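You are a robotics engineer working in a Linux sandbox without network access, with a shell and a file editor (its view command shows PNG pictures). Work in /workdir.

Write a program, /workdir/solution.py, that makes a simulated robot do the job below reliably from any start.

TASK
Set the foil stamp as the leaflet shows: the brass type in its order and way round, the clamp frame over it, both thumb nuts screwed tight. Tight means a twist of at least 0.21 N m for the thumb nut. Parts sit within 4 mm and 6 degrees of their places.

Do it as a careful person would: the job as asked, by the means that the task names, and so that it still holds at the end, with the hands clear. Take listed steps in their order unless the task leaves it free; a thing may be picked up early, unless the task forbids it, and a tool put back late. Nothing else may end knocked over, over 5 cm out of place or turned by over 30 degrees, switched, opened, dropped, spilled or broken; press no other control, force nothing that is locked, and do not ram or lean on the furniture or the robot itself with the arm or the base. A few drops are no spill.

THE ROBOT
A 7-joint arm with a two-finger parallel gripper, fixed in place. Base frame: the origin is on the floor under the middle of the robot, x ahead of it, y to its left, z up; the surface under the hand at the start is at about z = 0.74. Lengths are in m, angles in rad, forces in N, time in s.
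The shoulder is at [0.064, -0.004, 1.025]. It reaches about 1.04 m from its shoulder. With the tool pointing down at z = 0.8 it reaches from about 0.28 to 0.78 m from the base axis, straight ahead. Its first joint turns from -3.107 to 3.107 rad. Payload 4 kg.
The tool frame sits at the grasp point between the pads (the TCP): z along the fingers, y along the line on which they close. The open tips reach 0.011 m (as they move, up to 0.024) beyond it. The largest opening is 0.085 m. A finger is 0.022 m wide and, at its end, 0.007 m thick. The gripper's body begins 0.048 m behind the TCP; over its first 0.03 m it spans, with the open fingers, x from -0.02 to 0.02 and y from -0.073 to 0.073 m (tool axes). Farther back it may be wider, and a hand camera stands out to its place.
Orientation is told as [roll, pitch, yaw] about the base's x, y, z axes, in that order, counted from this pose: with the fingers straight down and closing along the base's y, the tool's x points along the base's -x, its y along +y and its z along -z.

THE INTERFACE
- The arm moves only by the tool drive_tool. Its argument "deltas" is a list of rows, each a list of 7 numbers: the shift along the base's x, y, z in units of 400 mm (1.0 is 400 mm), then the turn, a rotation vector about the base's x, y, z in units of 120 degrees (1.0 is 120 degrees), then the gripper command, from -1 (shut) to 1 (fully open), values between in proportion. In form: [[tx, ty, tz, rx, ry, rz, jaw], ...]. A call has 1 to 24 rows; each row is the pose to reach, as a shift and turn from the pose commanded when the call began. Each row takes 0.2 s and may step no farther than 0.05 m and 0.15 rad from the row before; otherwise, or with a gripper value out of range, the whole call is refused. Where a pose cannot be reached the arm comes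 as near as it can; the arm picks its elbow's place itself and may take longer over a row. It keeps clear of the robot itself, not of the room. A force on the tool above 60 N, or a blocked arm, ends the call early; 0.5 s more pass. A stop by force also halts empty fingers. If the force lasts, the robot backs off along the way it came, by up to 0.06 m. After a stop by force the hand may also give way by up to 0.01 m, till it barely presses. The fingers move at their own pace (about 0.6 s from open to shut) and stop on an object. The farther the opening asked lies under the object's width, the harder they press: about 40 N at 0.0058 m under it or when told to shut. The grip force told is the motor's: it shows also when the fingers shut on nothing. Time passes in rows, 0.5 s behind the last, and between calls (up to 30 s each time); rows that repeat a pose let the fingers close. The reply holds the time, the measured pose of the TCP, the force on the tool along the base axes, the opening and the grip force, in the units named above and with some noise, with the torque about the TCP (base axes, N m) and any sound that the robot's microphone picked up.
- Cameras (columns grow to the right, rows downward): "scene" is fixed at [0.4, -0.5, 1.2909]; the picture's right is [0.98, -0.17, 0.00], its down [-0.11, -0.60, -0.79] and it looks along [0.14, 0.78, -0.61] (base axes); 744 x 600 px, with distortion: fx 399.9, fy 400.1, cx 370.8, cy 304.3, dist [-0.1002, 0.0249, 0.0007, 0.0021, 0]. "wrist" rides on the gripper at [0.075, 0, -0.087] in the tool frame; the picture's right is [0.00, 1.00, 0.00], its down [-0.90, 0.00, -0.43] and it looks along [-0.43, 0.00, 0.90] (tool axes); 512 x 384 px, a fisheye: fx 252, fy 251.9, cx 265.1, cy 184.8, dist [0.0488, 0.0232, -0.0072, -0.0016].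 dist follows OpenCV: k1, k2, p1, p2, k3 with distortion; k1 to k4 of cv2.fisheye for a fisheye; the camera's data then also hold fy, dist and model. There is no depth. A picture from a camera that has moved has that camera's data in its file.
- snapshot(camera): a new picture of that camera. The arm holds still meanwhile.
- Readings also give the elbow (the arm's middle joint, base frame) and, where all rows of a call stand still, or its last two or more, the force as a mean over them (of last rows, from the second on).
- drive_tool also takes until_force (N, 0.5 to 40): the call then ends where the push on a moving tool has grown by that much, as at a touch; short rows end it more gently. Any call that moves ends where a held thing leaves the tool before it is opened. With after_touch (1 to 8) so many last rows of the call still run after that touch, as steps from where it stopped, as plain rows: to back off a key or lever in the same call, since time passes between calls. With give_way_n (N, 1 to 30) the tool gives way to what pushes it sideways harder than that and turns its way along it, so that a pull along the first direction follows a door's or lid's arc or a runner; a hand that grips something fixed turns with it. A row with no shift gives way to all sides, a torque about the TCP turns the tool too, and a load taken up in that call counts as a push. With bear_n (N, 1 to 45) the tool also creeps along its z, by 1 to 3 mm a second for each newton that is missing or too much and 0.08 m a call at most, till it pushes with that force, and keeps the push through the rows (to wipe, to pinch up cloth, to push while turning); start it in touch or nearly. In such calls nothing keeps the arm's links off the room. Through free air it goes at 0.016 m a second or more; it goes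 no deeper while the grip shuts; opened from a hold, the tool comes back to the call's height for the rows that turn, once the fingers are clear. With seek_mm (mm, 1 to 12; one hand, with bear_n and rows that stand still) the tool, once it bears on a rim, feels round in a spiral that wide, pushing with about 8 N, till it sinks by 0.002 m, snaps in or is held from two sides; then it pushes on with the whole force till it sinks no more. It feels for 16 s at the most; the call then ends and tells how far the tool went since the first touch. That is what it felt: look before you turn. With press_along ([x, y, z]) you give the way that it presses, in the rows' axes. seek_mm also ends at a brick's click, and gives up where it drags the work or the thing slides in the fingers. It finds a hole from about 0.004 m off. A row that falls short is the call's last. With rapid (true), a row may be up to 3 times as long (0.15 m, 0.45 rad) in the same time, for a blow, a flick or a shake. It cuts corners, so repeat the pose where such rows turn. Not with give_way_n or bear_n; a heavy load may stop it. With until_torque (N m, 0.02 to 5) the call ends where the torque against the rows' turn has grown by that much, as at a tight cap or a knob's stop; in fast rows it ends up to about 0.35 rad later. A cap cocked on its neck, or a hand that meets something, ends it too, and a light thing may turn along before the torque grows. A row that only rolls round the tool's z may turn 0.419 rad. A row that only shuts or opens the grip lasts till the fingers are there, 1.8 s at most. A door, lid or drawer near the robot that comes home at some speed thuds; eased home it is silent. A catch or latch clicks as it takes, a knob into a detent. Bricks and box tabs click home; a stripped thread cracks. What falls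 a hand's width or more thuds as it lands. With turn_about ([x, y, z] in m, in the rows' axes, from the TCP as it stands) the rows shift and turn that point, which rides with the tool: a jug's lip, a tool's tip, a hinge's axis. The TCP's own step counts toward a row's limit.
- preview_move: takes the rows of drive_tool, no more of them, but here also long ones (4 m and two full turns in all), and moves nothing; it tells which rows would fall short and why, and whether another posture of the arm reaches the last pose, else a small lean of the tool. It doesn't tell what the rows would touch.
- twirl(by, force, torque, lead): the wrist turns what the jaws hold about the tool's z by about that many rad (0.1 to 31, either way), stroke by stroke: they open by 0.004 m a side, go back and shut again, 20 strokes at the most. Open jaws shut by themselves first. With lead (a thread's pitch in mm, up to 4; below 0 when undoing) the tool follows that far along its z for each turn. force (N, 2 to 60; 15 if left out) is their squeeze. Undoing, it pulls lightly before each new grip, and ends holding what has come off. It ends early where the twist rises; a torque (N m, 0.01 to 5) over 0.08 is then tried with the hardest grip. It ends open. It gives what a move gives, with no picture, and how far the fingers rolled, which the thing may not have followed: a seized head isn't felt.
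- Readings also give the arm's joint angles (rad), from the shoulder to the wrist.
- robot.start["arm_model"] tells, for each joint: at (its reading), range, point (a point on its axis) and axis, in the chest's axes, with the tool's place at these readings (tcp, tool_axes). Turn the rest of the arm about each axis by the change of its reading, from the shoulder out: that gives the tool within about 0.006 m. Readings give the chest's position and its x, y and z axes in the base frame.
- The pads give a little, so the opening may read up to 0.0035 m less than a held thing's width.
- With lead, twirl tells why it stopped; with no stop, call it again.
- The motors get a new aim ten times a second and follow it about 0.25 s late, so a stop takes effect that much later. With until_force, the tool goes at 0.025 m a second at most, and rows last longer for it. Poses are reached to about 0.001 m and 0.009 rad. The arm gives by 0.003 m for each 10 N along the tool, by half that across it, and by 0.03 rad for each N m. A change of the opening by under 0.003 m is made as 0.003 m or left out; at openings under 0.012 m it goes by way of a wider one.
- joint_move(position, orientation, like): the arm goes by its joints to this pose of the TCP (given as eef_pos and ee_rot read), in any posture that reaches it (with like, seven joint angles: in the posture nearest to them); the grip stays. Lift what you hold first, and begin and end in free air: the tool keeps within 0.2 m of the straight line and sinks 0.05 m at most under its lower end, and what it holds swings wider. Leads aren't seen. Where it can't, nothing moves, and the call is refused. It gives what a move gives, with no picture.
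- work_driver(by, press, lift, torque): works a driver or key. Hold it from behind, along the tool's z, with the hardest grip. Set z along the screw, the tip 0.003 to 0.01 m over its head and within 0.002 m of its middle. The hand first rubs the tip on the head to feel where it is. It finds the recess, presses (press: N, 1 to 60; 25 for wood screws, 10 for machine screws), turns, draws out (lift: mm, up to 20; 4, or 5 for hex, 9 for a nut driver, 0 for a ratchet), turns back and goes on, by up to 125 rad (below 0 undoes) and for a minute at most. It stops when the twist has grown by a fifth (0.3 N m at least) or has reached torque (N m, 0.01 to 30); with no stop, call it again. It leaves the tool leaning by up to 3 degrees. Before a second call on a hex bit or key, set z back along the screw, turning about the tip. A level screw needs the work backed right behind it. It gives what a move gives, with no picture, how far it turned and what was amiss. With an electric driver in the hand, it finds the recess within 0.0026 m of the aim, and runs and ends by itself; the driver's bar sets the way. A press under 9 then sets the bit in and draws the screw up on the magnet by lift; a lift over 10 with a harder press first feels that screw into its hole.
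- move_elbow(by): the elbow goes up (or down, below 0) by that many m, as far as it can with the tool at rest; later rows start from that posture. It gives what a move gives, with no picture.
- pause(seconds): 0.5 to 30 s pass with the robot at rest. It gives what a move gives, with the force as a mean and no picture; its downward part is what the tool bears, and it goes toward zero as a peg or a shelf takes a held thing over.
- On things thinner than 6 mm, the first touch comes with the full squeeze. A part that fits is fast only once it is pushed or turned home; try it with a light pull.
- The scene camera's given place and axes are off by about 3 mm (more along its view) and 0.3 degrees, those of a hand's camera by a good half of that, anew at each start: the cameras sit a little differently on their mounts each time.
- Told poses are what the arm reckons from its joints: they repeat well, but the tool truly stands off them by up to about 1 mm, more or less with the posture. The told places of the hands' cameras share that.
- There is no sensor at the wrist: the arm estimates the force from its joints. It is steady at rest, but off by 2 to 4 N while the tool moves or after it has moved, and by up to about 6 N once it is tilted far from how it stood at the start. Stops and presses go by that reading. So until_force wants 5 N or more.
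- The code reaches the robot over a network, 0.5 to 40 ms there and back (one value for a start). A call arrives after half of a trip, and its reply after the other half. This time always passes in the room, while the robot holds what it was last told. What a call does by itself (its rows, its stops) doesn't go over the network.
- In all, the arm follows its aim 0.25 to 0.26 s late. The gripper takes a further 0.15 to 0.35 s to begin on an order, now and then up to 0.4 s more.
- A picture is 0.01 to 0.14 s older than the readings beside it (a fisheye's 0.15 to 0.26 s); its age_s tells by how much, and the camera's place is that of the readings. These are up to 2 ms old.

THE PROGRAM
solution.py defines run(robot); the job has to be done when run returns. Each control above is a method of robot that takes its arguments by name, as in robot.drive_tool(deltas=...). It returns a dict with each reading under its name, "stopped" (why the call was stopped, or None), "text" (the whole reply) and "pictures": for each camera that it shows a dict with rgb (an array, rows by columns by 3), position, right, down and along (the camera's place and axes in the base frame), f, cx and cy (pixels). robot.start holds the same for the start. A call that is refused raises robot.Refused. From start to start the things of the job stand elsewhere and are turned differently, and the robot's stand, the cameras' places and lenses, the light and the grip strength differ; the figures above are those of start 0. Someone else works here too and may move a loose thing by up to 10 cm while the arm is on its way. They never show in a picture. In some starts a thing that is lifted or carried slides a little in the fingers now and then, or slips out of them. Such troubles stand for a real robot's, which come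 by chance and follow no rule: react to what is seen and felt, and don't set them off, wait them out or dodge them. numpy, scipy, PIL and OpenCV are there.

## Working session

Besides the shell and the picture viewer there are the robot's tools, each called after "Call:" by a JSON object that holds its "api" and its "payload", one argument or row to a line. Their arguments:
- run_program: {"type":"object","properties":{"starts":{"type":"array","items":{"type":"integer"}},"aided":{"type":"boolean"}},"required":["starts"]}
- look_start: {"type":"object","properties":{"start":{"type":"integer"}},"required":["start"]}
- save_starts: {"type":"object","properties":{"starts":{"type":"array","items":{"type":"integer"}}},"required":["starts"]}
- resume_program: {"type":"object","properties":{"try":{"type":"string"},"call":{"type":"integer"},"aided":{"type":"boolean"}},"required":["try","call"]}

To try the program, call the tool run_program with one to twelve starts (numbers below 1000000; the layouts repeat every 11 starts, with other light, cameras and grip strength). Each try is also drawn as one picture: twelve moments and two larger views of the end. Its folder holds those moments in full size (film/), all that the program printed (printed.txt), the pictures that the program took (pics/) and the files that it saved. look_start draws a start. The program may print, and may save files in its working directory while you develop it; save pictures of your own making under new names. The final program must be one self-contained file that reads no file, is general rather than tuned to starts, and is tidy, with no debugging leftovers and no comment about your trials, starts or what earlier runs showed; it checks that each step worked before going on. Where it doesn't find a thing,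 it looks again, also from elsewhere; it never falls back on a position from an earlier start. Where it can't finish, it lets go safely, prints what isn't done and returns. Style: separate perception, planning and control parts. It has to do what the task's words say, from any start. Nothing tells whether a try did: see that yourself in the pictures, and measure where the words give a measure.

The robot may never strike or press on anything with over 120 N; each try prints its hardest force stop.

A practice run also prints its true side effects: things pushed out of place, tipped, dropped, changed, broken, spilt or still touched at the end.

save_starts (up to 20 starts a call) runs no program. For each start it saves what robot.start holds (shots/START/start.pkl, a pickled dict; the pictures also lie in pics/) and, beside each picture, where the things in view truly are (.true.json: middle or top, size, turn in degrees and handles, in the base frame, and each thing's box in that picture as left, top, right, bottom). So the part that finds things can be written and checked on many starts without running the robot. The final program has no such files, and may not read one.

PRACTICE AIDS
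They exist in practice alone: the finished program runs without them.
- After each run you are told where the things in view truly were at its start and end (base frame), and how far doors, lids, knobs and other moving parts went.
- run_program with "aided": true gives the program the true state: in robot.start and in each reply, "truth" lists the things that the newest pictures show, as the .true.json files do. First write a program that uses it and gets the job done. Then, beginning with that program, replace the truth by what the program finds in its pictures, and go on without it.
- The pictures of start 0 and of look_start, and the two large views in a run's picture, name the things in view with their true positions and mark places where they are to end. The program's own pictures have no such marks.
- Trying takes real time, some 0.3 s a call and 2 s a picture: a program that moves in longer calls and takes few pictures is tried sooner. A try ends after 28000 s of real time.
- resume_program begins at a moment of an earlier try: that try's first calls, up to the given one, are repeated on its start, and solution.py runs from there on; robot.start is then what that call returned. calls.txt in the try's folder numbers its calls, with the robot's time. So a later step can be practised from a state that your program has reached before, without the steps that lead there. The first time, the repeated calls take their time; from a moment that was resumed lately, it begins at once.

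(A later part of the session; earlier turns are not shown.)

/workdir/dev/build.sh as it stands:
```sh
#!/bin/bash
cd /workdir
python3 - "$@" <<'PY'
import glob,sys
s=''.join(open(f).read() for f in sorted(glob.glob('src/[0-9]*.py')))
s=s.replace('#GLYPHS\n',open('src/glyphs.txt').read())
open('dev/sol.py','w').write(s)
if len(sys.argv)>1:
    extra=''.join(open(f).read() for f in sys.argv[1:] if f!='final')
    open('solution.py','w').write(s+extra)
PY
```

```bash
cd /workdir && cat src/50_planning.py src/70_control.py
```

```text
# ======================================================================================================
# Planning
# ======================================================================================================

TRAVEL_Z = 0.83
HOVER = 0.038
MOST_LEAN = 0.96
PLAY = 0.012


def tool_rotation(yaw, pitch=0.0, lean=(0, 0, 0)):
    return turn(lean) @ turn(Z * yaw) @ turn(Y * pitch) @ TOOL_DOWN


# Rounds of tool poses from which the camera sees the whole work area.
SURVEYS = [[Pose((x, y, z), tool_rotation(quarters * np.pi / 2, pitch)) for y, quarters in stops]
           for x, z, pitch, stops in ((0.52, 0.98, 0.2, ((0.36, -1), (0.12, -1), (0.12, 1), (-0.12, 1), (-0.36, 1))),
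                                      (0.58, 0.98, 0.0, ((0.30, 2), (0.10, 2), (-0.10, 2), (-0.30, 2))),
                                      (0.42, 0.95, 0.3, ((0.30, 1), (0.0, 1), (0.0, -1), (-0.30, -1))))]


class Kinematics:
    """The arm with its elbow straight above the line from shoulder to wrist."""

    def __init__(self, start):
        model, chest = start["arm_model"], np.array(start["chest position"])
        points = np.array(model["point"]) + chest
        self.shoulder = np.r_[points[0, :2], points[1, 2]]
        self.upper, self.fore = norm(points[3] - points[1]), norm(points[5] - points[3])
        self.hand = norm(model["tcp"] + chest - points[5])

    def posture(self, tool):
        along = tool.R[:, 2]
        wrist = tool.p - self.hand * along - self.shoulder
        azimuth = np.arctan2(wrist[1], wrist[0])
        elbow = np.arccos(np.clip((wrist @ wrist - self.upper ** 2 - self.fore ** 2) / (2 * self.upper * self.fore), -1, 1))
        lift = angle_between(wrist, Z) - np.arctan2(self.fore * np.sin(elbow), self.upper + self.fore * np.cos(elbow))
        elbow_axis = heading(azimuth + np.pi / 2)
        forearm = turn(elbow_axis * (lift + elbow)) @ Z
        wrist_axis = unit(np.cross(forearm, along))
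        return np.array([azimuth, lift, 0, elbow, angle_about(-forearm, elbow_axis, wrist_axis),
                         angle_between(forearm, along), angle_about(-along, -wrist_axis, tool.R[:, 1])])

    def ease(self, tool):
        """How far the joints stay from their limits and from stretched postures; below zero is out of reach."""
        _, _, _, elbow, twist, bend, roll = self.posture(tool)
        return min(elbow - 0.3, 2.47 - elbow, 2.2 - abs(twist), bend - 0.1, 1.92 - bend, 2.7 - abs(roll))

    def outward(self, point):
        return unit((point - self.shoulder) * (1, 1, 0))

    def home(self, point):
        """An easy pose high above the table, on the way to a point."""
        outward = self.outward(point)
        return Pose((*(self.shoulder + 0.5 * outward)[:2], 0.9), tool_rotation(np.arctan2(outward[1], outward[0]) + np.pi))

    def swing(self, start, joints, end, stride):
        """Poses from one to another in a straight line, turning the way round that the last joint can go."""
        ends = []
        for tool, angles in ((start, joints), (end, self.posture(end))):
            level = Pose(tool.p, tool.R @ TOOL_DOWN)
            roll = angles[6] + np.pi + self.posture(tool)[0]
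            ends.append(np.r_[tool.p, turn_onto(Z, level.R[:, 2]), roll + wrap(level.yaw - roll)])
        change = ends[1] - ends[0]
        rows = int(max(norm(change[:3]) / stride, (norm(change[3:6]) + abs(change[6])) / 0.125)) + 1
        return [Pose(v[:3], turn(v[3:6]) @ turn(Z * v[6]) @ TOOL_DOWN) for v in np.linspace(*ends, rows + 1)[1:]]


def straight(start, end, stride):
    """Poses from one to another in a straight line with the shortest turn."""
    step = start.step_to(end)
    rows = int(max(norm(step[:3]) / stride, norm(step[3:]) / 0.125)) + 1
    return [start.stepped(step * (i + 1) / rows) for i in range(rows)]


def viewpoint(mount, target, distance, yaw, pitch=0.0, lean=(0, 0, 0)):
    """The tool pose from which the camera looks straight at a point."""
    rotation = tool_rotation(yaw, pitch, lean)
    return Pose(target - rotation @ mount(Z * distance), rotation)


@dataclass
class Grasp:
    """The tool's pose in the axes of the thing it holds, the width between the pads, and the opening before."""
    hold: Pose
    width: float
    opening: float

    def taken(self, thing, miss):
        """The thing once the fingers have closed, `miss` off the aim. They centre it between them."""
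        hold = self.hold @ Pose(miss * (1, 0, 1))
        if thing.shape is NUT:
            hold = flat_pose(Z * 0, angle_about(Z, hold.R[:, 1], Y)) @ hold
        return HeldPart(thing, hold, self.width)


def make_grasp(tip, closing, along, width, play=PLAY):
    """A grasp with the finger tips at `tip` and the fingers pointing `along`."""
    return Grasp(Pose(tip - along * tip_reach(width), np.c_[np.cross(closing, along), closing, along]), width, width + play)


@cache
def hand_points(opening):
    return np.vstack([box_edge_points(one, 0.007) for one in hand_boxes(opening)])


def hand_gap(tool, opening, thing):
    """The distance between the hand and a thing."""
    boxes, points = hand_boxes(opening), thing.pose.local(tool(hand_points(opening)))
    points = points[(np.abs(points - thing.shape.centre) < thing.shape.size / 2 + 0.02).all(axis=1)]
    hull = tool.local(thing.pose(thing.shape.hull))
    return min(box_distance(points, thing.shape.boxes).min(initial=0.02),
               box_distance(hull[norm(hull) < 0.17], boxes).min(initial=0.02))


@cache
def direct_grasps(name):
    """The grasps with which a part can go straight to its place."""
    if name == "frame":
        choices = ((0, -0.002, 0.014), (0, 0.002, 0.011), (0.025, 0.002, 0.008), (-0.025, 0.002, 0.008))
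        return [make_grasp(X * x + Z * z, side * Y, -Z, FRAME_SIZE[1], play) for side in (1, -1) for x, z, play in choices]
    if name == "nut":
        return [make_grasp(Z * 0.003, heading(TAU * i / 12), -Z, 2 * NUT_RADIUS) for i in range(12)]
    if name not in WORD:
        return []
    # The pads stay behind the side of the type that meets its neighbour.
    tip = np.array([min(0, TYPE_WIDTH[name] / 2 - FINGER_HALF_WIDTH - 0.0015), 0, 0.0085])
    return [make_grasp(tip, side * Y, -Z, BODY_LENGTH, play) for side in (1, -1) for play in (PLAY, 0.008)]


@cache
def all_grasps(shape):
    """Grasps of a type or nut from every side that leave the rest of it clear, each with how deep it takes hold."""
    if shape is NUT:
        closings, leans = [(heading(TAU * i / 12), -Z, 2 * NUT_RADIUS, [0]) for i in range(12)], range(-54, 55, 9)
    else:
        axes = ((Y, -Z, BODY_LENGTH, (0.002, 0.004, 0.0065)), (X, -Z, shape.size[0], [0.002]), (Z, X, TYPE_HEIGHT, [0.001]))
        closings, leans = [(side * axis, *rest) for side in (1, -1) for axis, *rest in axes], range(-180, 180, 9)
    thing, grasps = Thing("", shape, Pose()), []
    for (closing, way, width, raises), lean, depth in itertools.product(closings, leans, (0.005, 0.002, -0.001)):
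        along = turn(closing * np.radians(lean)) @ way
        for raised in raises:
            grasp = make_grasp(shape.centre + along * depth + Z * raised, closing, along, width)
            if all(hand_gap(back_off(grasp.hold, back), width + 0.004, thing) > 0.0012 for back in (0, 0.01, 0.02)):
                grasps.append((depth, grasp))
                break
    return grasps


def back_off(tool, distance):
    return tool.shifted(-distance * tool.R[:, 2])


def nearest_way_round(pose, like):
    """A pose of a thing that looks alike turned half round, the way round that takes the least turning."""
    return pose if pose.R[:, 0] @ like.R[:, 0] > 0 else pose.stepped(HALF_TURN)


def lean_of(tool):
    return angle_between(tool.R[:, 2], -Z)


def setting_down(grasp, lie):
    """The held thing's rotation when it is let go in a lie. It is left tipped a little if the hand has to lean far."""
    way = turn_onto(turn(lie) @ grasp.hold.R[:, 2], -Z)
    tipped = np.clip(norm(way) - 0.65, 0, 0.3)
    return turn(unit(way) * tipped) @ turn(lie) if norm(way) - tipped < MOST_LEAN else None


@cache
def onward_grasps(shape, stage):
    """The grasps that take a lying type one turn nearer to standing."""
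    return [grasp for depth, grasp in all_grasps(shape)
            if depth > 0 and any(setting_down(grasp, lie) is not None for lie in LIES[stage - 1])]


class Planner:
    """Chooses viewpoints, grasps and resting places that the arm reaches without touching anything else."""

    def __init__(self, kinematics, camera, scene):
        self.kinematics, self.camera, self.scene = kinematics, camera, scene

    def ease(self, tool):
        """The arm's ease at a pose and on the way to it."""
        hover = back_off(tool, HOVER)
        return min(self.kinematics.ease(pose.shifted(Z * lift)) for pose in (tool, hover)
                   for lift in (0, max(0, TRAVEL_Z - pose.p[2])))

    def clearance(self, tool, opening, skip=None):
        """The hand's distance from the table, the leaflet that leans behind the mat, and all things but one."""
        points = tool(hand_points(opening))
        x, y, z = self.scene.mat.pose.local(points).T
        leaflet = np.maximum((MAT_SIZE[1] / 2 + 0.008 - y) * 0.82 + (z + MAT_SIZE[2]) * 0.57, np.abs(x) - 0.29)
        near = [thing for thing in self.scene.things
                if thing is not skip and norm(thing.centre - tool.p) < 0.15 + norm(thing.shape.size) / 2]
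        return min([points[:, 2].min() - TABLE_Z, leaflet.min()] + [hand_gap(tool, opening, thing) for thing in near])

    def view(self, point, roll, distance):
        """A pose for a close picture of a point, with the hand rolled about so far from the outward direction."""
        outward = self.kinematics.outward(point)
        for spin, far, lean in itertools.product((0, 0.4, -0.4, 0.8, -0.8), (0, 0.04), (0, 0.12, -0.12, 0.24, 0.36, 0.48)):
            tool = viewpoint(self.camera.mount, point, distance + far, np.arctan2(outward[1], outward[0]) + roll + spin,
                             lean=lean * np.cross(outward, Z))
            if self.ease(tool) > 0.08 and self.clearance(tool, MAX_OPENING) > 0.012:
                return tool
        return None

    def views(self, point, distance, skew, joints):
        """Poses for close pictures of a point from three sides, the nearest first."""
        rolls = np.array([0.5, 1.0, 1.5]) * np.pi + skew
        tools = [self.view(point, roll, distance) for roll in (rolls if joints[6] < 0 else rolls[::-1])]
        return [tool for tool in tools if tool is not None]

    def holder_views(self):
        """Poses that show the holder from all sides, to calibrate the camera."""
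        holder = self.scene.holder.pose
        outward = self.kinematics.outward(holder.p)
        stations = ((-1, 0, 0, 0.06), (-1, 0.3, -0.05, -0.04), (2, 0, -0.04, 0), (1, 0.3, -0.05, 0.04), (1, 0, 0, -0.06),
                    (0.4, -0.4, -0.04, 0))
        around = flat_pose(holder.p + Z * 0.01, np.arctan2(*(holder.R[1::-1, 1] * np.sign(holder.R[:, 1] @ outward))))
        tools = [viewpoint(self.camera.mount, around((x, y, 0)), 0.16, around.yaw + quarters * np.pi / 2, pitch)
                 for quarters, pitch, x, y in stations]
        return [tool for tool in tools if self.ease(tool) > 0.05]

    def row_views(self):
        """Poses that show the row of types from both ends."""
        holder = self.scene.holder.pose
        return [viewpoint(self.camera.mount, holder((x, 0, 0.02)), 0.17, holder.yaw + (x < 0) * np.pi) for x in (-0.01, 0.01)]

    def entry(self, letter):
        """Where on the holder a type is lowered in, clear of its neighbour."""
        edge = min([POCKET_LENGTH / 2] + [part.pose.p[0] - TYPE_WIDTH[part.name] / 2 for part in self.scene.fitted])
        if letter == WORD[-1]:
            return Pose(((edge - POCKET_LENGTH / 2) / 2, 0, POCKET_FLOOR))
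        return Pose((min(edge - TYPE_WIDTH[letter] / 2, type_place(letter).p[0]) - 0.0015, 0, POCKET_FLOOR))

    def can_place(self, tool, held):
        return self.ease(tool) > 0 and self.clearance(tool, held.width) > 0.0008

    def frame_place(self, held):
        """Where the frame is let go: where it or the finger tips meet the holder."""
        overhang = max(0, -held.hold(Z * tip_reach(held.width))[2])
        return self.scene.holder.pose.inverse() @ nearest_way_round(
            self.scene.holder.pose @ Pose(Z * (HOLDER_SIZE[2] + overhang)), held.thing.pose)

    def nut_place(self, stud, held):
        """Where a nut meets the thread, with the camera over the row."""
        return flat_pose((stud, 0, NUT_START), 0 if held.hold.R[0, 0] * stud < 0 else np.pi)

    def nut_grip(self, stud):
        """The tool's pose for turning the nut on a stud."""
        holder, nut = self.scene.holder.pose, self.scene.nut_on(stud).pose
        return Pose(holder(nut(Z * (0.003 + tip_reach(2 * NUT_RADIUS)))), tool_rotation(holder.yaw))

    def nut_regrip(self, stud, tool):
        """The tool upright and at the right height again after a turn, which has centred it on the nut."""
        return Pose((*tool.p[:2], self.nut_grip(stud).p[2]), tool_rotation(Pose(R=tool.R @ TOOL_DOWN).yaw))

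    def spare_place(self, held, near):
        """Where to put down a held part: the frame on its rests, a small part upright on the mat if possible."""
        if held.thing.name == "frame":
            return nearest_way_round(self.scene.frame_home or held.thing.pose, held.thing.pose)
        grasps = [(0, Grasp(held.hold, held.width, held.width + PLAY))]
        _, rest = self.best_rest(held.thing.shape, grasps, near) or (None, held.thing.pose)
        return rest

    def merit(self, grasp, pose, skip):
        """How safely the hand can be at a grasp of a thing at this pose; zero if it cannot."""
        tool = pose @ grasp.hold
        ease = self.ease(tool) if lean_of(tool) < MOST_LEAN else 0
        if ease <= 0:
            return 0
        clear = min(self.clearance(tool, grasp.opening, skip), self.clearance(back_off(tool, 0.02), grasp.opening, skip))
        if clear < 0.0018 or self.clearance(tool, grasp.width, skip) < 0.0005:
            return 0
        return min(clear / 0.005, 1) + min(ease / 0.4, 1) + 30 * (grasp.opening - grasp.width)

    def direct_grasp(self, thing):
        merit, grasp = best_of((self.merit(grasp, thing.pose, thing), grasp) for grasp in direct_grasps(thing.name))
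        return grasp if merit > 0 else None

    def free_spots(self, near, skip):
        """Places on the mat with room round them and within easy reach, the best first."""
        spots = plane_grid(self.scene.mat.pose, MAT_SIZE[0] / 2 - 0.04, MAT_SIZE[1] / 2 - 0.04, 0.02).reshape(-1, 3)
        room = np.min([box_distance(thing.pose.local(spots + Z * 0.006), thing.shape.boxes)
                       for thing in self.scene.things[1:] if thing is not skip], axis=0)
        reach = norm((spots - self.kinematics.shoulder)[:, :2])
        cost = 8 * np.maximum(0.06 - room, 0) + 3 * np.maximum(reach - 0.56, 0) + 0.4 * norm(spots - near)
        return [spots[i] for i in np.argsort(cost) if room[i] > 0.034]

    def rest_merit(self, shape, grasp, rest, lying, stage, skip):
        """How safely a thing can be let go at `rest` and, if it then does not stand, be taken up again from `lying`."""
        merit = self.merit(grasp, rest, skip)
        if merit > 0 and stage:
            return min(merit, max(self.merit(onward, lying, skip) for onward in onward_grasps(shape, stage)))
        return merit

    def best_rest(self, shape, scored_grasps, near, skip=None):
        """One of the grasps and a free place that leave a thing upright or, failing that, nearest to it."""
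        spots, yaws = self.free_spots(near, skip)[:12:3], [turn(Z * TAU * i / 12) for i in range(12)]
        for stage, lies in enumerate(LIES[:1] if shape is NUT else LIES):
            ways = [(score - lean_of(Pose(R=turn(lie) @ grasp.hold.R)) ** 2, grasp, lie)
                    for score, grasp in scored_grasps for lie in lies if setting_down(grasp, lie) is not None]
            for (_, grasp, lie), spot in itertools.product(sorted(ways, key=lambda way: -way[0])[:16], spots):
                rests = [[resting(shape, yaw @ rotation, spot, MAT_Z) for rotation in (setting_down(grasp, lie), turn(lie))]
                         for yaw in yaws]
                merit, rest = best_of((self.rest_merit(shape, grasp, *pair, stage, skip), pair[0]) for pair in rests)
                if merit > 0:
                    return grasp, rest
        return None

    def restaging(self, thing):
        """A grasp of a loose part and a better place for it."""
        if thing.name == "frame":
            grasp = self.direct_grasp(thing)
            return grasp and (grasp, self.spare_place(grasp.taken(thing, Z * 0), thing.centre))
        picks = []
        for depth, grasp in all_grasps(thing.shape):
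            merit = self.merit(grasp, thing.pose, thing)
            if merit > 0:
                picks.append((merit + 150 * depth - lean_of(thing.pose @ grasp.hold) ** 2, grasp))
        return self.best_rest(thing.shape, picks, thing.centre, thing)


# ======================================================================================================
# Control
# ======================================================================================================

class Mishap(Exception):
    """A step did not go as planned."""


class Arm:
    """Moves of the arm and the gripper. Every move starts from the measured pose."""

    def __init__(self, robot):
        self.robot, self.reading = robot, robot.start
        self.kinematics, self.camera = Kinematics(robot.start), HandCamera()
        self.opening = MAX_OPENING
        self.camera.picture(robot.start["pictures"]["wrist"], self.pose, self.gap)

    @property
    def pose(self):
        return Pose(self.reading["eef_pos"], Rotation.from_euler("xyz", self.reading["ee_rot"]).as_matrix() @ TOOL_DOWN)

    @property
    def gap(self):
        return self.reading["finger_gap"]

    @property
    def joints(self):
        return self.reading["joint angles"]

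    def call(self, control, **arguments):
        try:
            return getattr(self.robot, control)(**arguments)
        except self.robot.Refused as refusal:
            raise Mishap(f"{control} was refused: {refusal}") from refusal

    def picture(self):
        """A picture lags behind the readings, so the arm comes to rest first."""
        self.reading = self.call("pause", seconds=0.5)
        return self.camera.picture(self.call("snapshot", camera="wrist")["pictures"]["wrist"], self.pose, self.gap)

    def drive(self, path, **options):
        """Run through the poses, a row each. Tells whether it went on to the end without a stop."""
        origin, jaw = self.pose, 2 * min(self.opening / MAX_OPENING, 1) - 1
        for first in range(0, len(path), 16):
            part = path[first:first + 16]
            rows = [[*(pose.p - origin.p) / 0.4, *turn_vector(pose.R @ origin.R.T) / np.radians(120), jaw] for pose in part]
            self.reading = self.call("drive_tool", deltas=np.array(rows).tolist(), **options)
            if self.reading["stopped"]:
                return False
            origin = part[-1]
            if norm(self.pose.p - origin.p) > 0.015:
                break
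        return True

    def line(self, target, stride=0.02, **options):
        return self.drive(straight(self.pose, target, stride), **options)

    def shift(self, shift, stride=0.02, **options):
        return self.line(self.pose.shifted(shift), stride, **options)

    def set_opening(self, opening):
        self.opening = opening
        self.drive([self.pose])

    def is_at(self, target):
        step = self.pose.step_to(target)
        return norm(step[:3]) < 0.004 and norm(step[3:]) < 0.04

    def rise(self, height=TRAVEL_Z):
        self.shift(Z * max(height - self.pose.p[2], 0))

    def unfold(self, target):
        """By the joints to a pose high above the table, into the posture with the elbow up."""
        self.rise(target.p[2] - 0.04)
        angles = Rotation.from_matrix(target.R @ TOOL_DOWN).as_euler("xyz")
        self.reading = self.call("joint_move", position=target.p.tolist(), orientation=angles.tolist(),
                                 like=self.kinematics.posture(target).tolist())

    def travel(self, target, stride=0.04):
        """Up to a safe height, across, and down to the target."""
        for again in (False, True):
            if again:
                self.unfold(self.kinematics.home(target.p))
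            start = self.pose
            height = max(start.p[2], target.p[2], TRAVEL_Z)
            above_start, above_target = (pose.shifted(Z * (height - pose.p[2])) for pose in (start, target))
            across = self.kinematics.swing(above_start, self.joints, above_target, stride)
            if not self.drive(straight(start, above_start, 0.03) + across + straight(above_target, target, 0.03)):
                raise Mishap(f"the arm was stopped on its way ({self.reading['stopped']})")
            if abs(self.joints[2]) > 0.6:
                self.reading = self.call("move_elbow", by=0.1)
            if self.is_at(target):
                return
        raise Mishap("the arm does not reach a pose")

    def settle(self, target, back, tolerance=0.0003):
        """Close in on a pose, each time from the same side, so that the joints' friction acts alike."""
        for _ in range(4):
            if not self.drive([target.shifted(back)] * 2 + [target.shifted(back / 2), target, target]):
                raise Mishap(f"the arm was stopped while lining up ({self.reading['stopped']})")
            step = target.step_to(self.pose)
            if norm(step[:2]) < tolerance and abs(step[5]) < 0.003:
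                break

    def lower(self, target, force=6):
        """Down to a pose and a little beyond, until it touches. Tells how far above the pose it came to rest."""
        if self.pose.p[2] < target.p[2] + 0.009 or self.line(target.shifted(Z * 0.007), until_force=force):
            self.line(target.shifted(-Z * 0.004), 0.002, until_force=force)
        return self.pose.p[2] - target.p[2]

    def twirl(self, angle, torque, squeeze=60):
        """Turn a nut clockwise with the fingers. Tells how far they rolled and whether the twist was reached."""
        self.reading = self.call("twirl", by=angle, force=squeeze, torque=torque, lead=1000 * THREAD_PITCH)
        self.opening = self.gap
        return self.reading["fingers rolled"], "twist" in (self.reading["stopped"] or "")
```

```bash
cd /workdir && cat src/80_job.py dev/log.py
```

```text
# ======================================================================================================
# The job
# ======================================================================================================

MOST_MISHAPS = 16
TRIAL_OFFSETS = [Z * 0] + [0.0013 * heading(TAU * i / 8) for i in (4, 0, 2, 6, 1, 5, 3, 7)]


class Job:
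    """Always does the next thing that is missing, so that after a mishap it can look again and carry on."""

    def __init__(self, robot):
        self.arm = Arm(robot)
        self.scene = Scene()
        self.planner = Planner(self.arm.kinematics, self.arm.camera, self.scene)
        self.surveys = itertools.cycle(SURVEYS)
        self.held = None
        self.open_studs = [STUD_X, -STUD_X]

    def missing(self):
        """What is still to do, in order, as pairs of a description and the step that does it."""
        steps = [] if self.scene.holder.sure else [("the holder is not found", self.find_holder)]
        steps += [(f"type {letter} is not set", partial(self.set_type, letter)) for letter in self.scene.unset_letters]
        steps += [] if self.scene.has("frame") else [("the clamp frame is not on", self.set_frame)]
        return steps + [("a thumb nut is not tight", partial(self.set_nut, stud)) for stud in self.open_studs]

    def run(self):
        mishaps = 0
        while self.missing() and mishaps < MOST_MISHAPS:
            try:
                self.free_hand()
                self.missing()[0][1]()
            except Mishap as mishap:
                mishaps += 1
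                print(f"Trouble: {mishap}.")
        for last_step in (self.free_hand, self.free_hand, partial(self.arm.rise, 0.95)):
            with suppress(Mishap):
                last_step()
        for description, _ in self.missing():
            print(f"Not done: {description}.")
        if not self.missing():
            print("The stamp is set and both thumb nuts are tight.")

    # ---- Looking -------------------------------------------------------------------------------------

    def pictures_from(self, tools):
        pictures = []
        for tool in tools:
            self.arm.travel(tool)
            pictures.append(self.arm.picture())
        return pictures

    def look_at(self, point, distance=0.15, skew=0.0):
        return self.pictures_from(self.planner.views(point, distance, skew, self.arm.joints))

    def survey(self):
        """Pictures of the whole table, each time from other places."""
        tools = next(self.surveys)
        self.arm.opening = MAX_OPENING
        self.arm.unfold(tools[0])
        return self.pictures_from(tools)

    def find_holder(self):
        """Find mat and holder, calibrate the camera on them, and note what lies about."""
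        overview = self.survey()
        if not self.scene.find_fixtures(overview):
            raise Mishap("the mat or the holder is not to be seen")
        close = self.pictures_from(self.planner.holder_views())
        if not self.scene.calibrate(self.arm.camera, close):
            raise Mishap("the holder does not look as expected")
        self.scene.find_frame(overview + close)
        self.scene.update(overview + close)

    def search(self):
        self.scene.loose.clear()
        pictures = self.survey()
        self.scene.find_frame(pictures)
        self.scene.update(pictures)

    def examine(self, thing):
        """Take close pictures of a loose part, and fit it and its neighbours to them."""
        self.arm.opening = MAX_OPENING
        self.scene.inspect(thing, self.look_at(thing.centre, 0.2 if thing.name == "frame" else 0.15,
                                               0.4 * np.sin(2 * thing.looks)))

    # ---- Taking up and putting down ------------------------------------------------------------------

    def clear_holder(self):
        """Take off what lies loose on the holder."""
        for _ in range(24):
            thing = self.scene.in_the_way()
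            if thing is None:
                return
            self.restage(thing)
        raise Mishap("a part lies in the way on the holder")

    def fetch(self, name):
        """Take up a part, held so that it can go straight to its place."""
        for _ in range(16):
            self.clear_holder()
            thing = self.scene.likeliest(name)
            if thing is None:
                self.search()
            elif not thing.sure:
                self.examine(thing)
            else:
                grasp = self.planner.direct_grasp(thing) if thing.name == name else None
                if grasp is None:
                    self.restage(thing)
                elif self.pick(thing, grasp):
                    return
        raise Mishap(f"the part '{name}' was not found or not taken up")

    def pick(self, thing, grasp):
        """Check from just above that the part still lies there, grip it and lift it."""
        arm = self.arm
        arm.opening = grasp.opening
        arm.travel(back_off(thing.pose @ grasp.hold, HOVER))
        if not self.scene.confirm(thing, arm.picture()) or not self.planner.merit(grasp, thing.pose, thing):
            return False
        tool = thing.pose @ grasp.hold
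        arm.line(back_off(tool, 0.028))
        arm.line(tool, until_force=8)
        thing.sure, thing.looks = False, 0
        if norm(arm.pose.p - tool.p) > 0.0025:
            arm.line(back_off(tool, HOVER))
            raise Mishap("the fingers touched something on their way to a part")
        arm.set_opening(0)
        if abs(arm.gap - grasp.width) > 0.003:
            arm.set_opening(grasp.opening)
            arm.line(back_off(tool, HOVER))
            raise Mishap("the fingers did not close on the part as expected")
        self.scene.loose.remove(thing)
        self.held = grasp.taken(thing, tool.local(arm.pose.p))
        self.look_in_hand()
        arm.shift(Z * 0.012, 0.006)
        self.check_grip()
        return True

    def check_grip(self):
        if abs(self.arm.gap - self.held.width) > 0.004:
            raise Mishap("the part has left the fingers")

    def look_in_hand(self):
        """Update how the part sits in the fingers. Returns the picture and the part as it is now."""
        self.check_grip()
        picture = self.arm.picture()
        part = self.held.update(picture)
        if part is None:
            raise Mishap("the part does not show in the fingers as expected")
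        return picture, part

    def drop_claim(self, pose):
        """Count the held part as loose again, at this pose, until a picture tells more."""
        thing, self.held = self.held.thing, None
        thing.pose = pose
        self.scene.loose.append(thing)
        return thing

    def let_go(self, play=0.008):
        opening = self.held.width + play
        thing = self.drop_claim(self.arm.pose @ self.held.hold.inverse())
        self.arm.set_opening(opening)
        self.arm.line(back_off(self.arm.pose, 0.032), 0.012)
        return thing

    def put_down(self, rest):
        self.arm.travel((rest @ self.held.hold).shifted(Z * 0.02), 0.03)
        with suppress(Mishap):
            self.look_in_hand()
        self.check_grip()
        self.arm.lower(rest @ self.held.hold)
        self.let_go(PLAY)

    def restage(self, thing):
        """Move a part to a free place on the mat, upright if possible, or move a neighbour that is in the way."""
        for one in [thing] + self.scene.neighbours(thing):
            if not one.sure:
                return self.examine(one)
            plan = self.planner.restaging(one)
            if plan is not None:
                grasp, rest = plan
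                return self.put_down(rest) if self.pick(one, grasp) else None
        thing.sure = False
        raise Mishap("there is no safe way to grip a part")

    def free_hand(self):
        """After a mishap: put down what is still held, or note where it was lost."""
        if self.held is None:
            return
        self.arm.set_opening(0)
        if abs(self.arm.gap - self.held.width) < 0.008:
            self.held.width = self.arm.gap
            self.put_down(self.planner.spare_place(self.held, self.arm.pose.p))
        else:
            self.drop_claim(resting(self.held.thing.shape, self.held.thing.pose.R, self.arm.pose.p, MAT_Z))
            self.arm.rise()

    # ---- Fitting the parts ---------------------------------------------------------------------------

    def tool_for(self, place):
        """The tool's pose when the held part is at a place on the holder."""
        return self.scene.holder.pose @ place @ self.held.hold

    def sight_holder(self):
        """One picture tells how the part sits in the fingers and where the holder is."""
        picture, part = self.look_in_hand()
        if not self.scene.track_holder([picture], [part]):
            raise Mishap("the holder is not where it was")

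    def line_up(self, place, height):
        self.arm.settle(self.tool_for(place).shifted(Z * height), self.scene.holder.pose.R @ (-0.004, 0, 0.006))

    def sink(self, place, height, tolerance):
        """Lower the held part from this height into its place. If it lands on a rim, lift it and try close by."""
        for offset in TRIAL_OFFSETS:
            spot = place @ Pose(offset)
            self.line_up(spot, height)
            if self.arm.lower(self.tool_for(spot)) > tolerance:
                # It also stops short if it has slid down in the fingers.
                self.look_in_hand()
            self.check_grip()
            short = self.arm.pose.p[2] - self.tool_for(spot).p[2]
            if short <= tolerance:
                return
            self.arm.shift(Z * max(height - short, 0.003), 0.006)
        self.arm.rise()
        raise Mishap(f"the part '{self.held.thing.name}' does not go into its place")

    def set_type(self, letter):
        arm, scene = self.arm, self.scene
        self.fetch(letter)
        entry, place = self.planner.entry(letter), type_place(letter)
        arm.travel(self.tool_for(entry).shifted(Z * 0.028), 0.03)
        for height in (0.026, 0.007):
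            self.sight_holder()
            if not self.planner.can_place(self.tool_for(entry), self.held):
                raise Mishap("the type has slid too far in the fingers")
            if height > 0.02:
                self.line_up(entry, height)
                if not arm.line(self.tool_for(entry).shifted(Z * 0.008), 0.004, until_force=6):
                    raise Mishap("the type touched something above the holder")
        self.sink(entry, 0.007, 0.0025)
        if letter != WORD[-1]:
            arm.shift(Z * 0.0015)
            arm.shift(scene.holder.pose.R @ (place.p - entry.p + 0.0015 * X), 0.001, until_force=5)
        thing = self.let_go()
        scene.add_fitted(thing, place)
        self.verify([arm.picture()], scene.fitted[-1:])

    def set_frame(self):
        arm, scene = self.arm, self.scene
        self.clear_holder()
        self.verify(self.pictures_from(self.planner.row_views()), scene.fitted)
        self.fetch("frame")
        place = self.planner.frame_place(self.held)
        arm.travel(self.tool_for(place.shifted((0, -0.055, 0.026))), 0.02)
        self.sight_holder()
        arm.travel(self.tool_for(place).shifted(Z * 0.026), 0.02)
        self.look_in_hand()
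        self.sink(self.planner.frame_place(self.held), 0.021, 0.004)
        scene.add_fitted(self.let_go(), flat_pose(Z * HOLDER_SIZE[2], place.yaw))
        self.verify(self.pictures_from(self.planner.row_views()), scene.fitted[-1:])

    def set_nut(self, stud):
        arm, scene = self.arm, self.scene
        if scene.nut_on(stud) is None:
            self.fetch("nut")
            place = self.planner.nut_place(stud, self.held)
            arm.travel(self.tool_for(place).shifted(Z * 0.022), 0.03)
            self.sight_holder()
            self.sink(place, 0.008, 0.002)
            scene.add_fitted(self.drop_claim(scene.holder.pose @ place), place)
        else:
            arm.opening = 2 * NUT_RADIUS + 0.014
            grip = self.planner.nut_grip(stud)
            arm.travel(grip.shifted(Z * HOVER))
            arm.line(grip, 0.008, until_force=8)
        reached = self.screw_down(stud)
        arm.rise()
        pictures = self.look_at(scene.holder.pose((stud, 0, STUD_TOP)))
        self.verify(pictures, [])
        if not scene.measure_nut(stud, pictures) or not reached:
            self.open_studs.reverse()
            raise Mishap("the thumb nut is not down tight")
        self.open_studs.remove(stud)

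    def screw_down(self, stud):
        """Run the nut down, nip it up with the hardest grip, and tell whether it then stands the twist asked for."""
        arm, nut = self.arm, self.scene.nut_on(stud)
        for _ in range(6):
            rolled, stopped = arm.twirl(13.5 if nut.pose.p[2] > NUT_SEAT else 4, 1.1 * TIGHT_TWIST, squeeze=25)
            nut.pose = Pose((stud, 0, max(NUT_SEAT, nut.pose.p[2] - rolled / TAU * THREAD_PITCH)))
            arm.line(self.planner.nut_regrip(stud, arm.pose), 0.008, until_force=8)
            if stopped or nut.pose.p[2] == NUT_SEAT:
                arm.twirl(1, 2 * TIGHT_TWIST)
                rolled, stopped = arm.twirl(1, 1.1 * TIGHT_TWIST)
                if stopped and rolled < 0.4:
                    return True
        return False

    def verify(self, pictures, parts):
        """Check that fitted parts sit in their places. If one does not, it and all fitted after it count as loose."""
        scene = self.scene
        if not scene.track_holder(pictures):
            raise Mishap("the holder is not where it was")
        for part in parts:
            if not scene.measure_fitted(part, pictures):
                if not scene.measure_fitted(part, self.look_at(scene.holder.pose(part.centre), 0.17)):
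                    scene.take_back(scene.fitted[scene.fitted.index(part):])
                    raise Mishap(f"the part '{part.name}' does not sit in its place")


def run(robot):
    Job(robot).run()


# ---- development only: recorder and trace ----
import pickle, time as _time, traceback as _tb
np.set_printoptions(suppress=True,precision=2,linewidth=200)
TR=[]; STATE={}
def tr(*a):
    rec=STATE.get('rec'); TR.append(f"[{rec.n if rec else 0} t={rec.t if rec else 0:.0f}] "+' '.join(str(x) for x in a))
def _pack(r):
    r=dict(r); r['pictures']={k:{**v,'rgb':None} for k,v in r.get('pictures',{}).items() if k=='wrist'}
    return r
class Recorder:
    def __init__(s,robot):
        s.robot=robot; s.start=robot.start; s.Refused=robot.Refused; s.log=[('start',{},_pack(robot.start))]; s.n=0; s.t=0; s.truth=robot.start.get('truth')
    def __getattr__(s,name):
        def f(**k):
            try: r=getattr(s.robot,name)(**k)
            except s.robot.Refused as e:
                s.log.append((name,k,str(e))); raise
            s.log.append((name,k,_pack(r) if name=='snapshot' else {**r,'pictures':{}})); s.n+=1; s.t=r.get('time',s.t)
            if name=='snapshot': s.truth=r.get('truth')
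            if r.get('stopped') and 'until_force' not in k and name!='twirl': tr('STOP',name,r['stopped'])
            for key in r:
                if 'sound' in key or 'hear' in key: tr('SOUND',r[key])
            if name in('move_elbow','joint_move') or 'seek_mm' in k: tr(name,'seek' if 'seek_mm' in k else '',r['joint angles'],r['stopped'])
            return r
        return f
def _true(name,pose,shape):
    t=STATE['rec'].truth
    if not t: return ''
    c=pose(shape.centre+(Z*.00135 if name in WORD or name=='brass' else 0)); key={'frame':'frame','nut':'nut','brass':'brass'}.get(name,f'brass {name.lower()} ')
    t=[x for x in t if key in x['name']]
    if not t: return 'notruth'
    t=min(t,key=lambda x:norm(c-x['centre']))
    return f"err{np.round((c-t['centre'])*1e3,1)} yaw{(np.degrees(pose.yaw)-t['yaw']+90)%180-90 if name!='nut' else 0:.1f} tilt{np.degrees(pose.tilt):.0f}/{t['tilt']}"
def _th(t): return f"{t.name}{'' if t.sure else '?'}({t.centre[0]*1e3:.0f},{t.centre[1]*1e3:.0f}{',t%d'%np.degrees(t.pose.tilt) if t.pose.tilt>.01 else ''})"
def _wrap(owner,name,after,before=None):
    g=owner if isinstance(owner,dict) else None
    f=g[name] if g else getattr(owner,name)
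    def w(*a,**k):
        pre=before(*a,**k) if before else None
        try: r=f(*a,**k)
        except Mishap as e:
            if not getattr(e,'seen',0): tr('MISHAP',name,e); e.seen=1
            raise
        if after:
            m=after(r,pre,*a,**k)
            if m: tr(name,m)
        return r
    if g: g[name]=w
    else: setattr(owner,name,w)
def _st(step): return "d[%.1f %.1f %.1f]r[%.1f %.1f %.1f]"%(*step[:3]*1e3,*np.degrees(step[3:]))
_wrap(Job,'find_holder',lambda r,p,j:f"holder {j.scene.holder.pose.p*1e3} {np.degrees(j.scene.holder.pose.yaw):.2f} {j.scene.holder.sure} cam {_st(Pose().step_to(j.arm.camera.correction))} "+' '.join(map(_th,j.scene.loose)))
_wrap(Job,'search',lambda r,p,j:' '.join(map(_th,j.scene.loose)))
_wrap(Job,'examine',lambda r,p,j,t:(f"{p} -> "+' '.join(_th(t)+_true(t.name,t.pose,t.shape) for t in j.scene.frames)) if t.name=='frame' else f"{p} -> {_th(t) if t in j.scene.loose else 'GONE'} {_true(t.name,t.pose,t.shape)}"+('' if t.sure and t in j.scene.loose else ' | '+' '.join(map(_th,j.scene.loose))),lambda j,t:_th(t))
_wrap(Scene,'confirm',lambda r,p,s,t,pic:f"{t.name} {r} {_st(p.step_to(t.pose))} sup {edge_support(t.shape,t.pose,[pic]):.2f} {_true(t.name,t.pose,t.shape)}",lambda s,t,pic:t.pose)
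_wrap(Job,'pick',lambda r,p,j,t,g:f"{t.name} {r} lean {np.degrees(lean_of(j.arm.pose)):.0f} gap {j.arm.gap} grip {j.arm.reading['grasp_force']} q{j.arm.joints}")
_wrap(Job,'look_in_hand',lambda r,p,j:f"{r[1].name} {_st(p.inverse().step_to(j.held.hold.inverse()))} free {_st(j.held.seen.step_to(j.held.fit(r[0])))} bias {_st(j.held.hold.inverse().step_to(j.held.seen))} sup {edge_support(r[1].shape,r[1].pose,[r[0]]):.2f} {_true(r[1].name,r[1].pose,r[1].shape)}",lambda j:j.held.hold)
_wrap(Scene,'track_holder',lambda r,p,s,ps,cover=():f"{r} {_st(p.step_to(s.holder.pose))} sup {edge_support(HOLDER,s.holder.pose,ps,list(cover)+s.loose+s.fitted_things):.2f}",lambda s,*a:s.holder.pose)
_wrap(Arm,'lower',lambda r,p,a,t,**k:f"{r*1e3:.1f} {_st(t.step_to(a.pose))} F{a.reading['force']}")
_wrap(Arm,'twirl',lambda r,p,a,x,t,**k:f"{x} {t:.2f} -> {r} strokes {a.reading['strokes']} z {a.pose.p[2]:.4f} {a.reading['stopped']}")
_wrap(Scene,'measure_fitted',lambda r,p,s,n,ps:f"{n.name} {r} {(n.pose.p-(type_place(n.name).p if n.name in WORD else 0))[:2]*1e3}")
_wrap(Scene,'measure_nut',lambda r,p,s,st,ps:f"{r} {s.nut_on(st).pose.p[2]*1e3 if s.nut_on(st) else None} "+str([(t['foot_top_z'],t['yaw']) for t in STATE['rec'].truth or [] if 'nut' in t['name']]))
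_wrap(Job,'put_down',lambda r,p,j,rest:f"at {rest.p*1e3} tilt {np.degrees(rest.tilt):.0f}")
_wrap(Planner,'can_place',lambda r,p,pl,t,g:None if r else f"ease {pl.ease(t):.2f} "+str([(_th(x),round(hand_gap(t,g.width,x)*1e3,1)) for x in pl.scene.things if hand_gap(t,g.width,x)<.003]))
for _n in ('fetch','restage','set_type','set_frame','set_nut','free_hand','sink','verify','sight_holder'): _wrap(Job,_n,None)
for _n in ('travel','settle','call'): _wrap(Arm,_n,None)
def run(robot):
    rec=STATE['rec']=Recorder(robot); t0=_time.process_time()
    try:
        STATE['job']=job=Job(rec); job.run()
    except Exception:
        tr(_tb.format_exc()); print(_tb.format_exc()[-600:])
    finally:
        tr('cpu',round(_time.process_time()-t0))
        if not STATE.get('replay'):
            open('trace.txt','w').write('\n'.join(TR)+'\n'); pickle.dump(rec.log,open('log.pkl','wb'))

MOST_MISHAPS=5
```

```bash
cd /workdir && dev/build.sh final dev/log.py && ./py -c "import solution; print('ok')" && ls runs
```

```text
ok
002_start8
003_start8
004_start8
005_start19
006_start0
006_start1
006_start10
006_start2
006_start3
006_start30
006_start4
006_start5
006_start6
006_start7
006_start9
007_start7
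008_start7
009_start7
010_start7
011_start7
012_start7
013_start2
013_start7
014_start2
014_start7
015_start0
015_start3
015_start4
015_start5
015_start8
015_start9
016_start1
016_start10
016_start3
016_start5
016_start6
016_start8
```

Call:
{"api": "run_program", "payload": {
  "starts": [25,22,26,28,23,31],
  "aided": true
}}

```text
start 25: the program ran to its end; ended at 1244 s after 612 calls; force stops 0; side effects: none; picture: runs/017_start25/film.png
truly, at the start (base frame, m): brass heart type middle [0.734, 0.222, 0.76], turned 178.0 degrees; brass y type middle [0.755, 0.335, 0.76], turned -18.0 degrees; brass r type middle [0.677, -0.224, 0.76], turned 94.0 degrees; brass e type middle [0.423, 0.271, 0.752], turned -104.0 degrees; brass k type middle [0.675, -0.171, 0.76], turned 24.0 degrees; brass a type middle [0.748, -0.039, 0.76], turned -13.0 degrees; brass b type middle [0.629, 0.431, 0.76], turned -179.0 degrees; clamp frame middle [0.537, 0.1, 0.758], turned -90.0 degrees; thumb nut middle [0.511, -0.075, 0.754], turned 170.0 degrees; thumb nut middle [0.468, -0.199, 0.752], turned -41.0 degrees; type work board middle [0.622, 0.1, 0.748], turned -90.0 degrees; type holder middle [0.642, 0.1, 0.763], turned -90.0 degrees
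truly, at the end (base frame, m): brass heart type middle [0.642, 0.164, 0.768], turned -90.0 degrees; brass y type middle [0.643, 0.139, 0.768], turned -90.0 degrees; brass r type middle [0.642, 0.116, 0.768], turned -90.0 degrees; brass e type middle [0.642, 0.097, 0.768], turned -90.0 degrees; brass k type middle [0.643, 0.076, 0.768], turned -90.0 degrees; brass a type middle [0.643, 0.052, 0.768], turned -90.0 degrees; brass b type middle [0.642, 0.03, 0.768], turned -90.0 degrees; clamp frame middle [0.643, 0.099, 0.764], turned -90.0 degrees; thumb nut middle [0.642, -0.02, 0.772], turned -5.0 degrees; thumb nut middle [0.642, 0.22, 0.772], turned -143.0 degrees; type holder middle [0.642, 0.1, 0.763], turned -90.0 degrees; type work board middle [0.622, 0.1, 0.748], turned -90.0 degrees; foil stamp leaflet middle [0.89, 0.05, 0.873], turned -90.0 degrees
Trouble: the arm was stopped on its way (stopped in row 8: the held thing left the tool; the commanded pose is now the measured one).
Trouble: the arm was stopped on its way (stopped in row 16: the held thing left the tool; the commanded pose is now the measured one).
Trouble: the arm was stopped on its way (stopped in row 4: the held thing left the tool; the commanded pose is now the measured one).
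Trouble: the arm was stopped on its way (stopped in row 2: the held thing left the tool; the commanded pose is now the measured one).
The stamp is set and both thumb nuts are tight.

start 22: the program ran to its end; ended at 1192 s after 569 calls; force stops 0; side effects: none; picture: runs/017_start22/film.png
truly, at the start (base frame, m): brass heart type middle [0.732, 0.223, 0.76], turned 112.0 degrees; brass y type middle [0.698, 0.332, 0.76], turned 139.0 degrees; brass r type middle [0.675, -0.265, 0.756], turned -169.0 degrees; brass e type middle [0.49, 0.326, 0.76], turned -152.0 degrees; brass k type middle [0.733, -0.236, 0.76], turned 148.0 degrees; brass a type middle [0.745, 0.157, 0.76], turned -6.0 degrees; brass b type middle [0.587, 0.478, 0.752], turned -92.0 degrees; clamp frame middle [0.537, 0.1, 0.758], turned -90.0 degrees; thumb nut middle [0.547, -0.245, 0.754], turned -69.0 degrees; thumb nut middle [0.335, -0.108, 0.746], turned 108.0 degrees
truly, at the end (base frame, m): brass heart type middle [0.642, 0.167, 0.768], turned -91.0 degrees; brass y type middle [0.642, 0.14, 0.768], turned -90.0 degrees; brass r type middle [0.642, 0.117, 0.768], turned -90.0 degrees; brass e type middle [0.642, 0.097, 0.768], turned -90.0 degrees; brass k type middle [0.641, 0.077, 0.768], turned -90.0 degrees; brass a type middle [0.642, 0.053, 0.768], turned -90.0 degrees; brass b type middle [0.641, 0.031, 0.768], turned -90.0 degrees; clamp frame middle [0.641, 0.102, 0.764], turned -90.0 degrees; thumb nut middle [0.642, -0.019, 0.772], turned 52.0 degrees; thumb nut middle [0.642, 0.221, 0.772], turned 22.0 degrees; type holder middle [0.642, 0.101, 0.763], turned -90.0 degrees; type work board middle [0.622, 0.1, 0.748], turned -90.0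 degrees; foil stamp leaflet middle [0.898, 0.107, 0.873], turned -91.0 degrees
Trouble: the arm was stopped on its way (stopped in row 7: the held thing left the tool; the commanded pose is now the measured one).
Trouble: the arm was stopped on its way (stopped in row 8: the held thing left the tool; the commanded pose is now the measured one).
Trouble: the part has left the fingers.
The stamp is set and both thumb nuts are tight.

start 26: the program ran to its end; ended at 1092 s after 517 calls; force stops 0; side effects: none; picture: runs/017_start26/film.png
truly, at the start (base frame, m): brass heart type middle [0.735, 0.199, 0.76], turned 162.0 degrees; brass y type middle [0.598, 0.368, 0.76], turned 91.0 degrees; brass r type middle [0.621, -0.264, 0.76], turned 170.0 degrees; brass e type middle [0.552, 0.413, 0.756], turned -141.0 degrees; brass k type middle [0.581, -0.187, 0.76], turned 107.0 degrees; brass a type middle [0.746, -0.095, 0.76], turned -121.0 degrees; brass b type middle [0.714, 0.342, 0.76], turned -148.0 degrees; clamp frame middle [0.537, 0.05, 0.758], turned -90.0 degrees; thumb nut middle [0.554, -0.284, 0.754], turned 2.0 degrees; thumb nut middle [0.386, -0.165, 0.746], turned 73.0 degrees; type work board middle [0.622, 0.05, 0.748], turned -90.0 degrees; type holder middle [0.642, 0.05, 0.763], turned -90.0 degrees
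truly, at the end (base frame, m): brass heart type middle [0.643, 0.115, 0.768], turned -90.0 degrees; brass y type middle [0.642, 0.088, 0.768], turned -90.0 degrees; brass r type middle [0.642, 0.066, 0.768], turned -90.0 degrees; brass e type middle [0.642, 0.046, 0.768], turned -90.0 degrees; brass k type middle [0.643, 0.026, 0.768], turned -90.0 degrees; brass a type middle [0.642, 0.002, 0.768], turned -90.0 degrees; brass b type middle [0.643, -0.021, 0.768], turned -90.0 degrees; clamp frame middle [0.642, 0.049, 0.764], turned -90.0 degrees; thumb nut middle [0.642, -0.071, 0.772], turned 104.0 degrees; thumb nut middle [0.642, 0.169, 0.772], turned 83.0 degrees; type holder middle [0.642, 0.049, 0.763], turned -90.0 degrees; type work board middle [0.622, 0.05, 0.748], turned -90.0 degrees; foil stamp leaflet middle [0.899, 0.022, 0.873], turned -90.0 degrees
The stamp is set and both thumb nuts are tight.

start 28: the program ran to its end; ended at 1123 s after 512 calls; force stops 0; side effects: none; picture: runs/017_start28/film.png
truly, at the start (base frame, m): brass heart type middle [0.739, 0.231, 0.76], turned 101.0 degrees; brass y type middle [0.741, 0.366, 0.76], turned -9.0 degrees; brass r type middle [0.746, -0.192, 0.76], turned 162.0 degrees; brass e type middle [0.602, 0.34, 0.76], turned -90.0 degrees; brass k type middle [0.788, -0.245, 0.76], turned -159.0 degrees; brass a type middle [0.699, -0.126, 0.76], turned 180.0 degrees; brass b type middle [0.629, 0.378, 0.76], turned 71.0 degrees; clamp frame middle [0.587, 0.05, 0.758], turned -90.0 degrees; thumb nut middle [0.62, -0.335, 0.746], turned -79.0 degrees; thumb nut middle [0.537, -0.18, 0.754], turned -135.0 degrees
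truly, at the end (base frame, m): brass heart type middle [0.692, 0.115, 0.768], turned -91.0 degrees; brass y type middle [0.693, 0.088, 0.768], turned -90.0 degrees; brass r type middle [0.692, 0.066, 0.768], turned -90.0 degrees; brass e type middle [0.692, 0.046, 0.768], turned -90.0 degrees; brass k type middle [0.692, 0.026, 0.768], turned -90.0 degrees; brass a type middle [0.693, 0.002, 0.768], turned -90.0 degrees; brass b type middle [0.692, -0.021, 0.768], turned -90.0 degrees; clamp frame middle [0.692, 0.051, 0.764], turned -90.0 degrees; thumb nut middle [0.693, 0.17, 0.772], turned -165.0 degrees; thumb nut middle [0.692, -0.07, 0.772], turned -72.0 degrees; type holder middle [0.692, 0.05, 0.763], turned -90.0 degrees; type work board middle [0.672, 0.05, 0.748], turned -90.0 degrees; foil stamp leaflet middle [0.941, 0.113, 0.873], turned -92.0 degrees
The stamp is set and both thumb nuts are tight.

start 23: the program ran to its end; ended at 1063 s after 465 calls; force stops 0; side effects: none; picture: runs/017_start23/film.png
truly, at the start (base frame, m): brass heart type middle [0.752, 0.139, 0.76], turned -81.0 degrees; brass y type middle [0.699, 0.388, 0.76], turned -142.0 degrees; brass r type middle [0.755, -0.178, 0.76], turned -55.0 degrees; brass e type middle [0.556, 0.42, 0.76], turned 126.0 degrees; brass k type middle [0.585, -0.235, 0.76], turned -44.0 degrees; brass a type middle [0.743, 0.052, 0.76], turned 13.0 degrees; brass b type middle [0.607, 0.432, 0.76], turned 123.0 degrees; clamp frame middle [0.537, 0.1, 0.758], turned -90.0 degrees; thumb nut middle [0.395, -0.084, 0.746], turned 82.0 degrees; thumb nut middle [0.495, -0.09, 0.754], turned -46.0 degrees; type work board middle [0.622, 0.1, 0.748], turned -90.0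 degrees; type holder middle [0.642, 0.1, 0.763], turned -90.0 degrees
truly, at the end (base frame, m): brass heart type middle [0.643, 0.166, 0.768], turned -91.0 degrees; brass y type middle [0.642, 0.14, 0.768], turned -90.0 degrees; brass r type middle [0.642, 0.117, 0.768], turned -90.0 degrees; brass e type middle [0.642, 0.098, 0.768], turned -90.0 degrees; brass k type middle [0.643, 0.077, 0.768], turned -90.0 degrees; brass a type middle [0.642, 0.053, 0.768], turned -90.0 degrees; brass b type middle [0.642, 0.031, 0.768], turned -90.0 degrees; clamp frame middle [0.643, 0.1, 0.764], turned -90.0 degrees; thumb nut middle [0.642, 0.221, 0.772], turned -117.0 degrees; thumb nut middle [0.642, -0.019, 0.772], turned -94.0 degrees; type holder middle [0.642, 0.101, 0.763], turned -90.0 degrees; type work board middle [0.622, 0.1, 0.748], turned -90.0 degrees; foil stamp leaflet middle [0.899, 0.097, 0.873], turned -90.0 degrees
The stamp is set and both thumb nuts are tight.

start 31: the program ran to its end; ended at 1185 s after 568 calls; force stops 0; side effects: none; picture: runs/017_start31/film.png
truly, at the start (base frame, m): brass heart type middle [0.783, 0.195, 0.76], turned 65.0 degrees; brass y type middle [0.648, 0.444, 0.752], turned 122.0 degrees; brass r type middle [0.704, -0.188, 0.76], turned -86.0 degrees; brass e type middle [0.494, 0.27, 0.749], turned 166.0 degrees; brass k type middle [0.67, -0.277, 0.76], turned -45.0 degrees; brass a type middle [0.778, 0.083, 0.76], turned 71.0 degrees; brass b type middle [0.688, 0.278, 0.76], turned 99.0 degrees; clamp frame middle [0.587, 0.05, 0.758], turned -90.0 degrees; thumb nut middle [0.45, -0.039, 0.746], turned 61.0 degrees; thumb nut middle [0.523, -0.119, 0.754], turned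 140.0 degrees
truly, at the end (base frame, m): brass heart type middle [0.692, 0.115, 0.768], turned -90.0 degrees; brass y type middle [0.692, 0.089, 0.768], turned -90.0 degrees; brass r type middle [0.691, 0.066, 0.768], turned -90.0 degrees; brass e type middle [0.692, 0.047, 0.768], turned -90.0 degrees; brass k type middle [0.692, 0.027, 0.768], turned -90.0 degrees; brass a type middle [0.692, 0.003, 0.768], turned -90.0 degrees; brass b type middle [0.691, -0.02, 0.768], turned -90.0 degrees; clamp frame middle [0.692, 0.049, 0.764], turned -90.0 degrees; thumb nut middle [0.692, -0.07, 0.772], turned -108.0 degrees; thumb nut middle [0.692, 0.17, 0.772], turned -1.0 degrees; type holder middle [0.692, 0.05, 0.763], turned -90.0 degrees; type work board middle [0.672, 0.05, 0.748], turned -90.0 degrees; foil stamp leaflet middle [0.939, 0.05, 0.873], turned -90.0 degrees
The stamp is set and both thumb nuts are tight.
```

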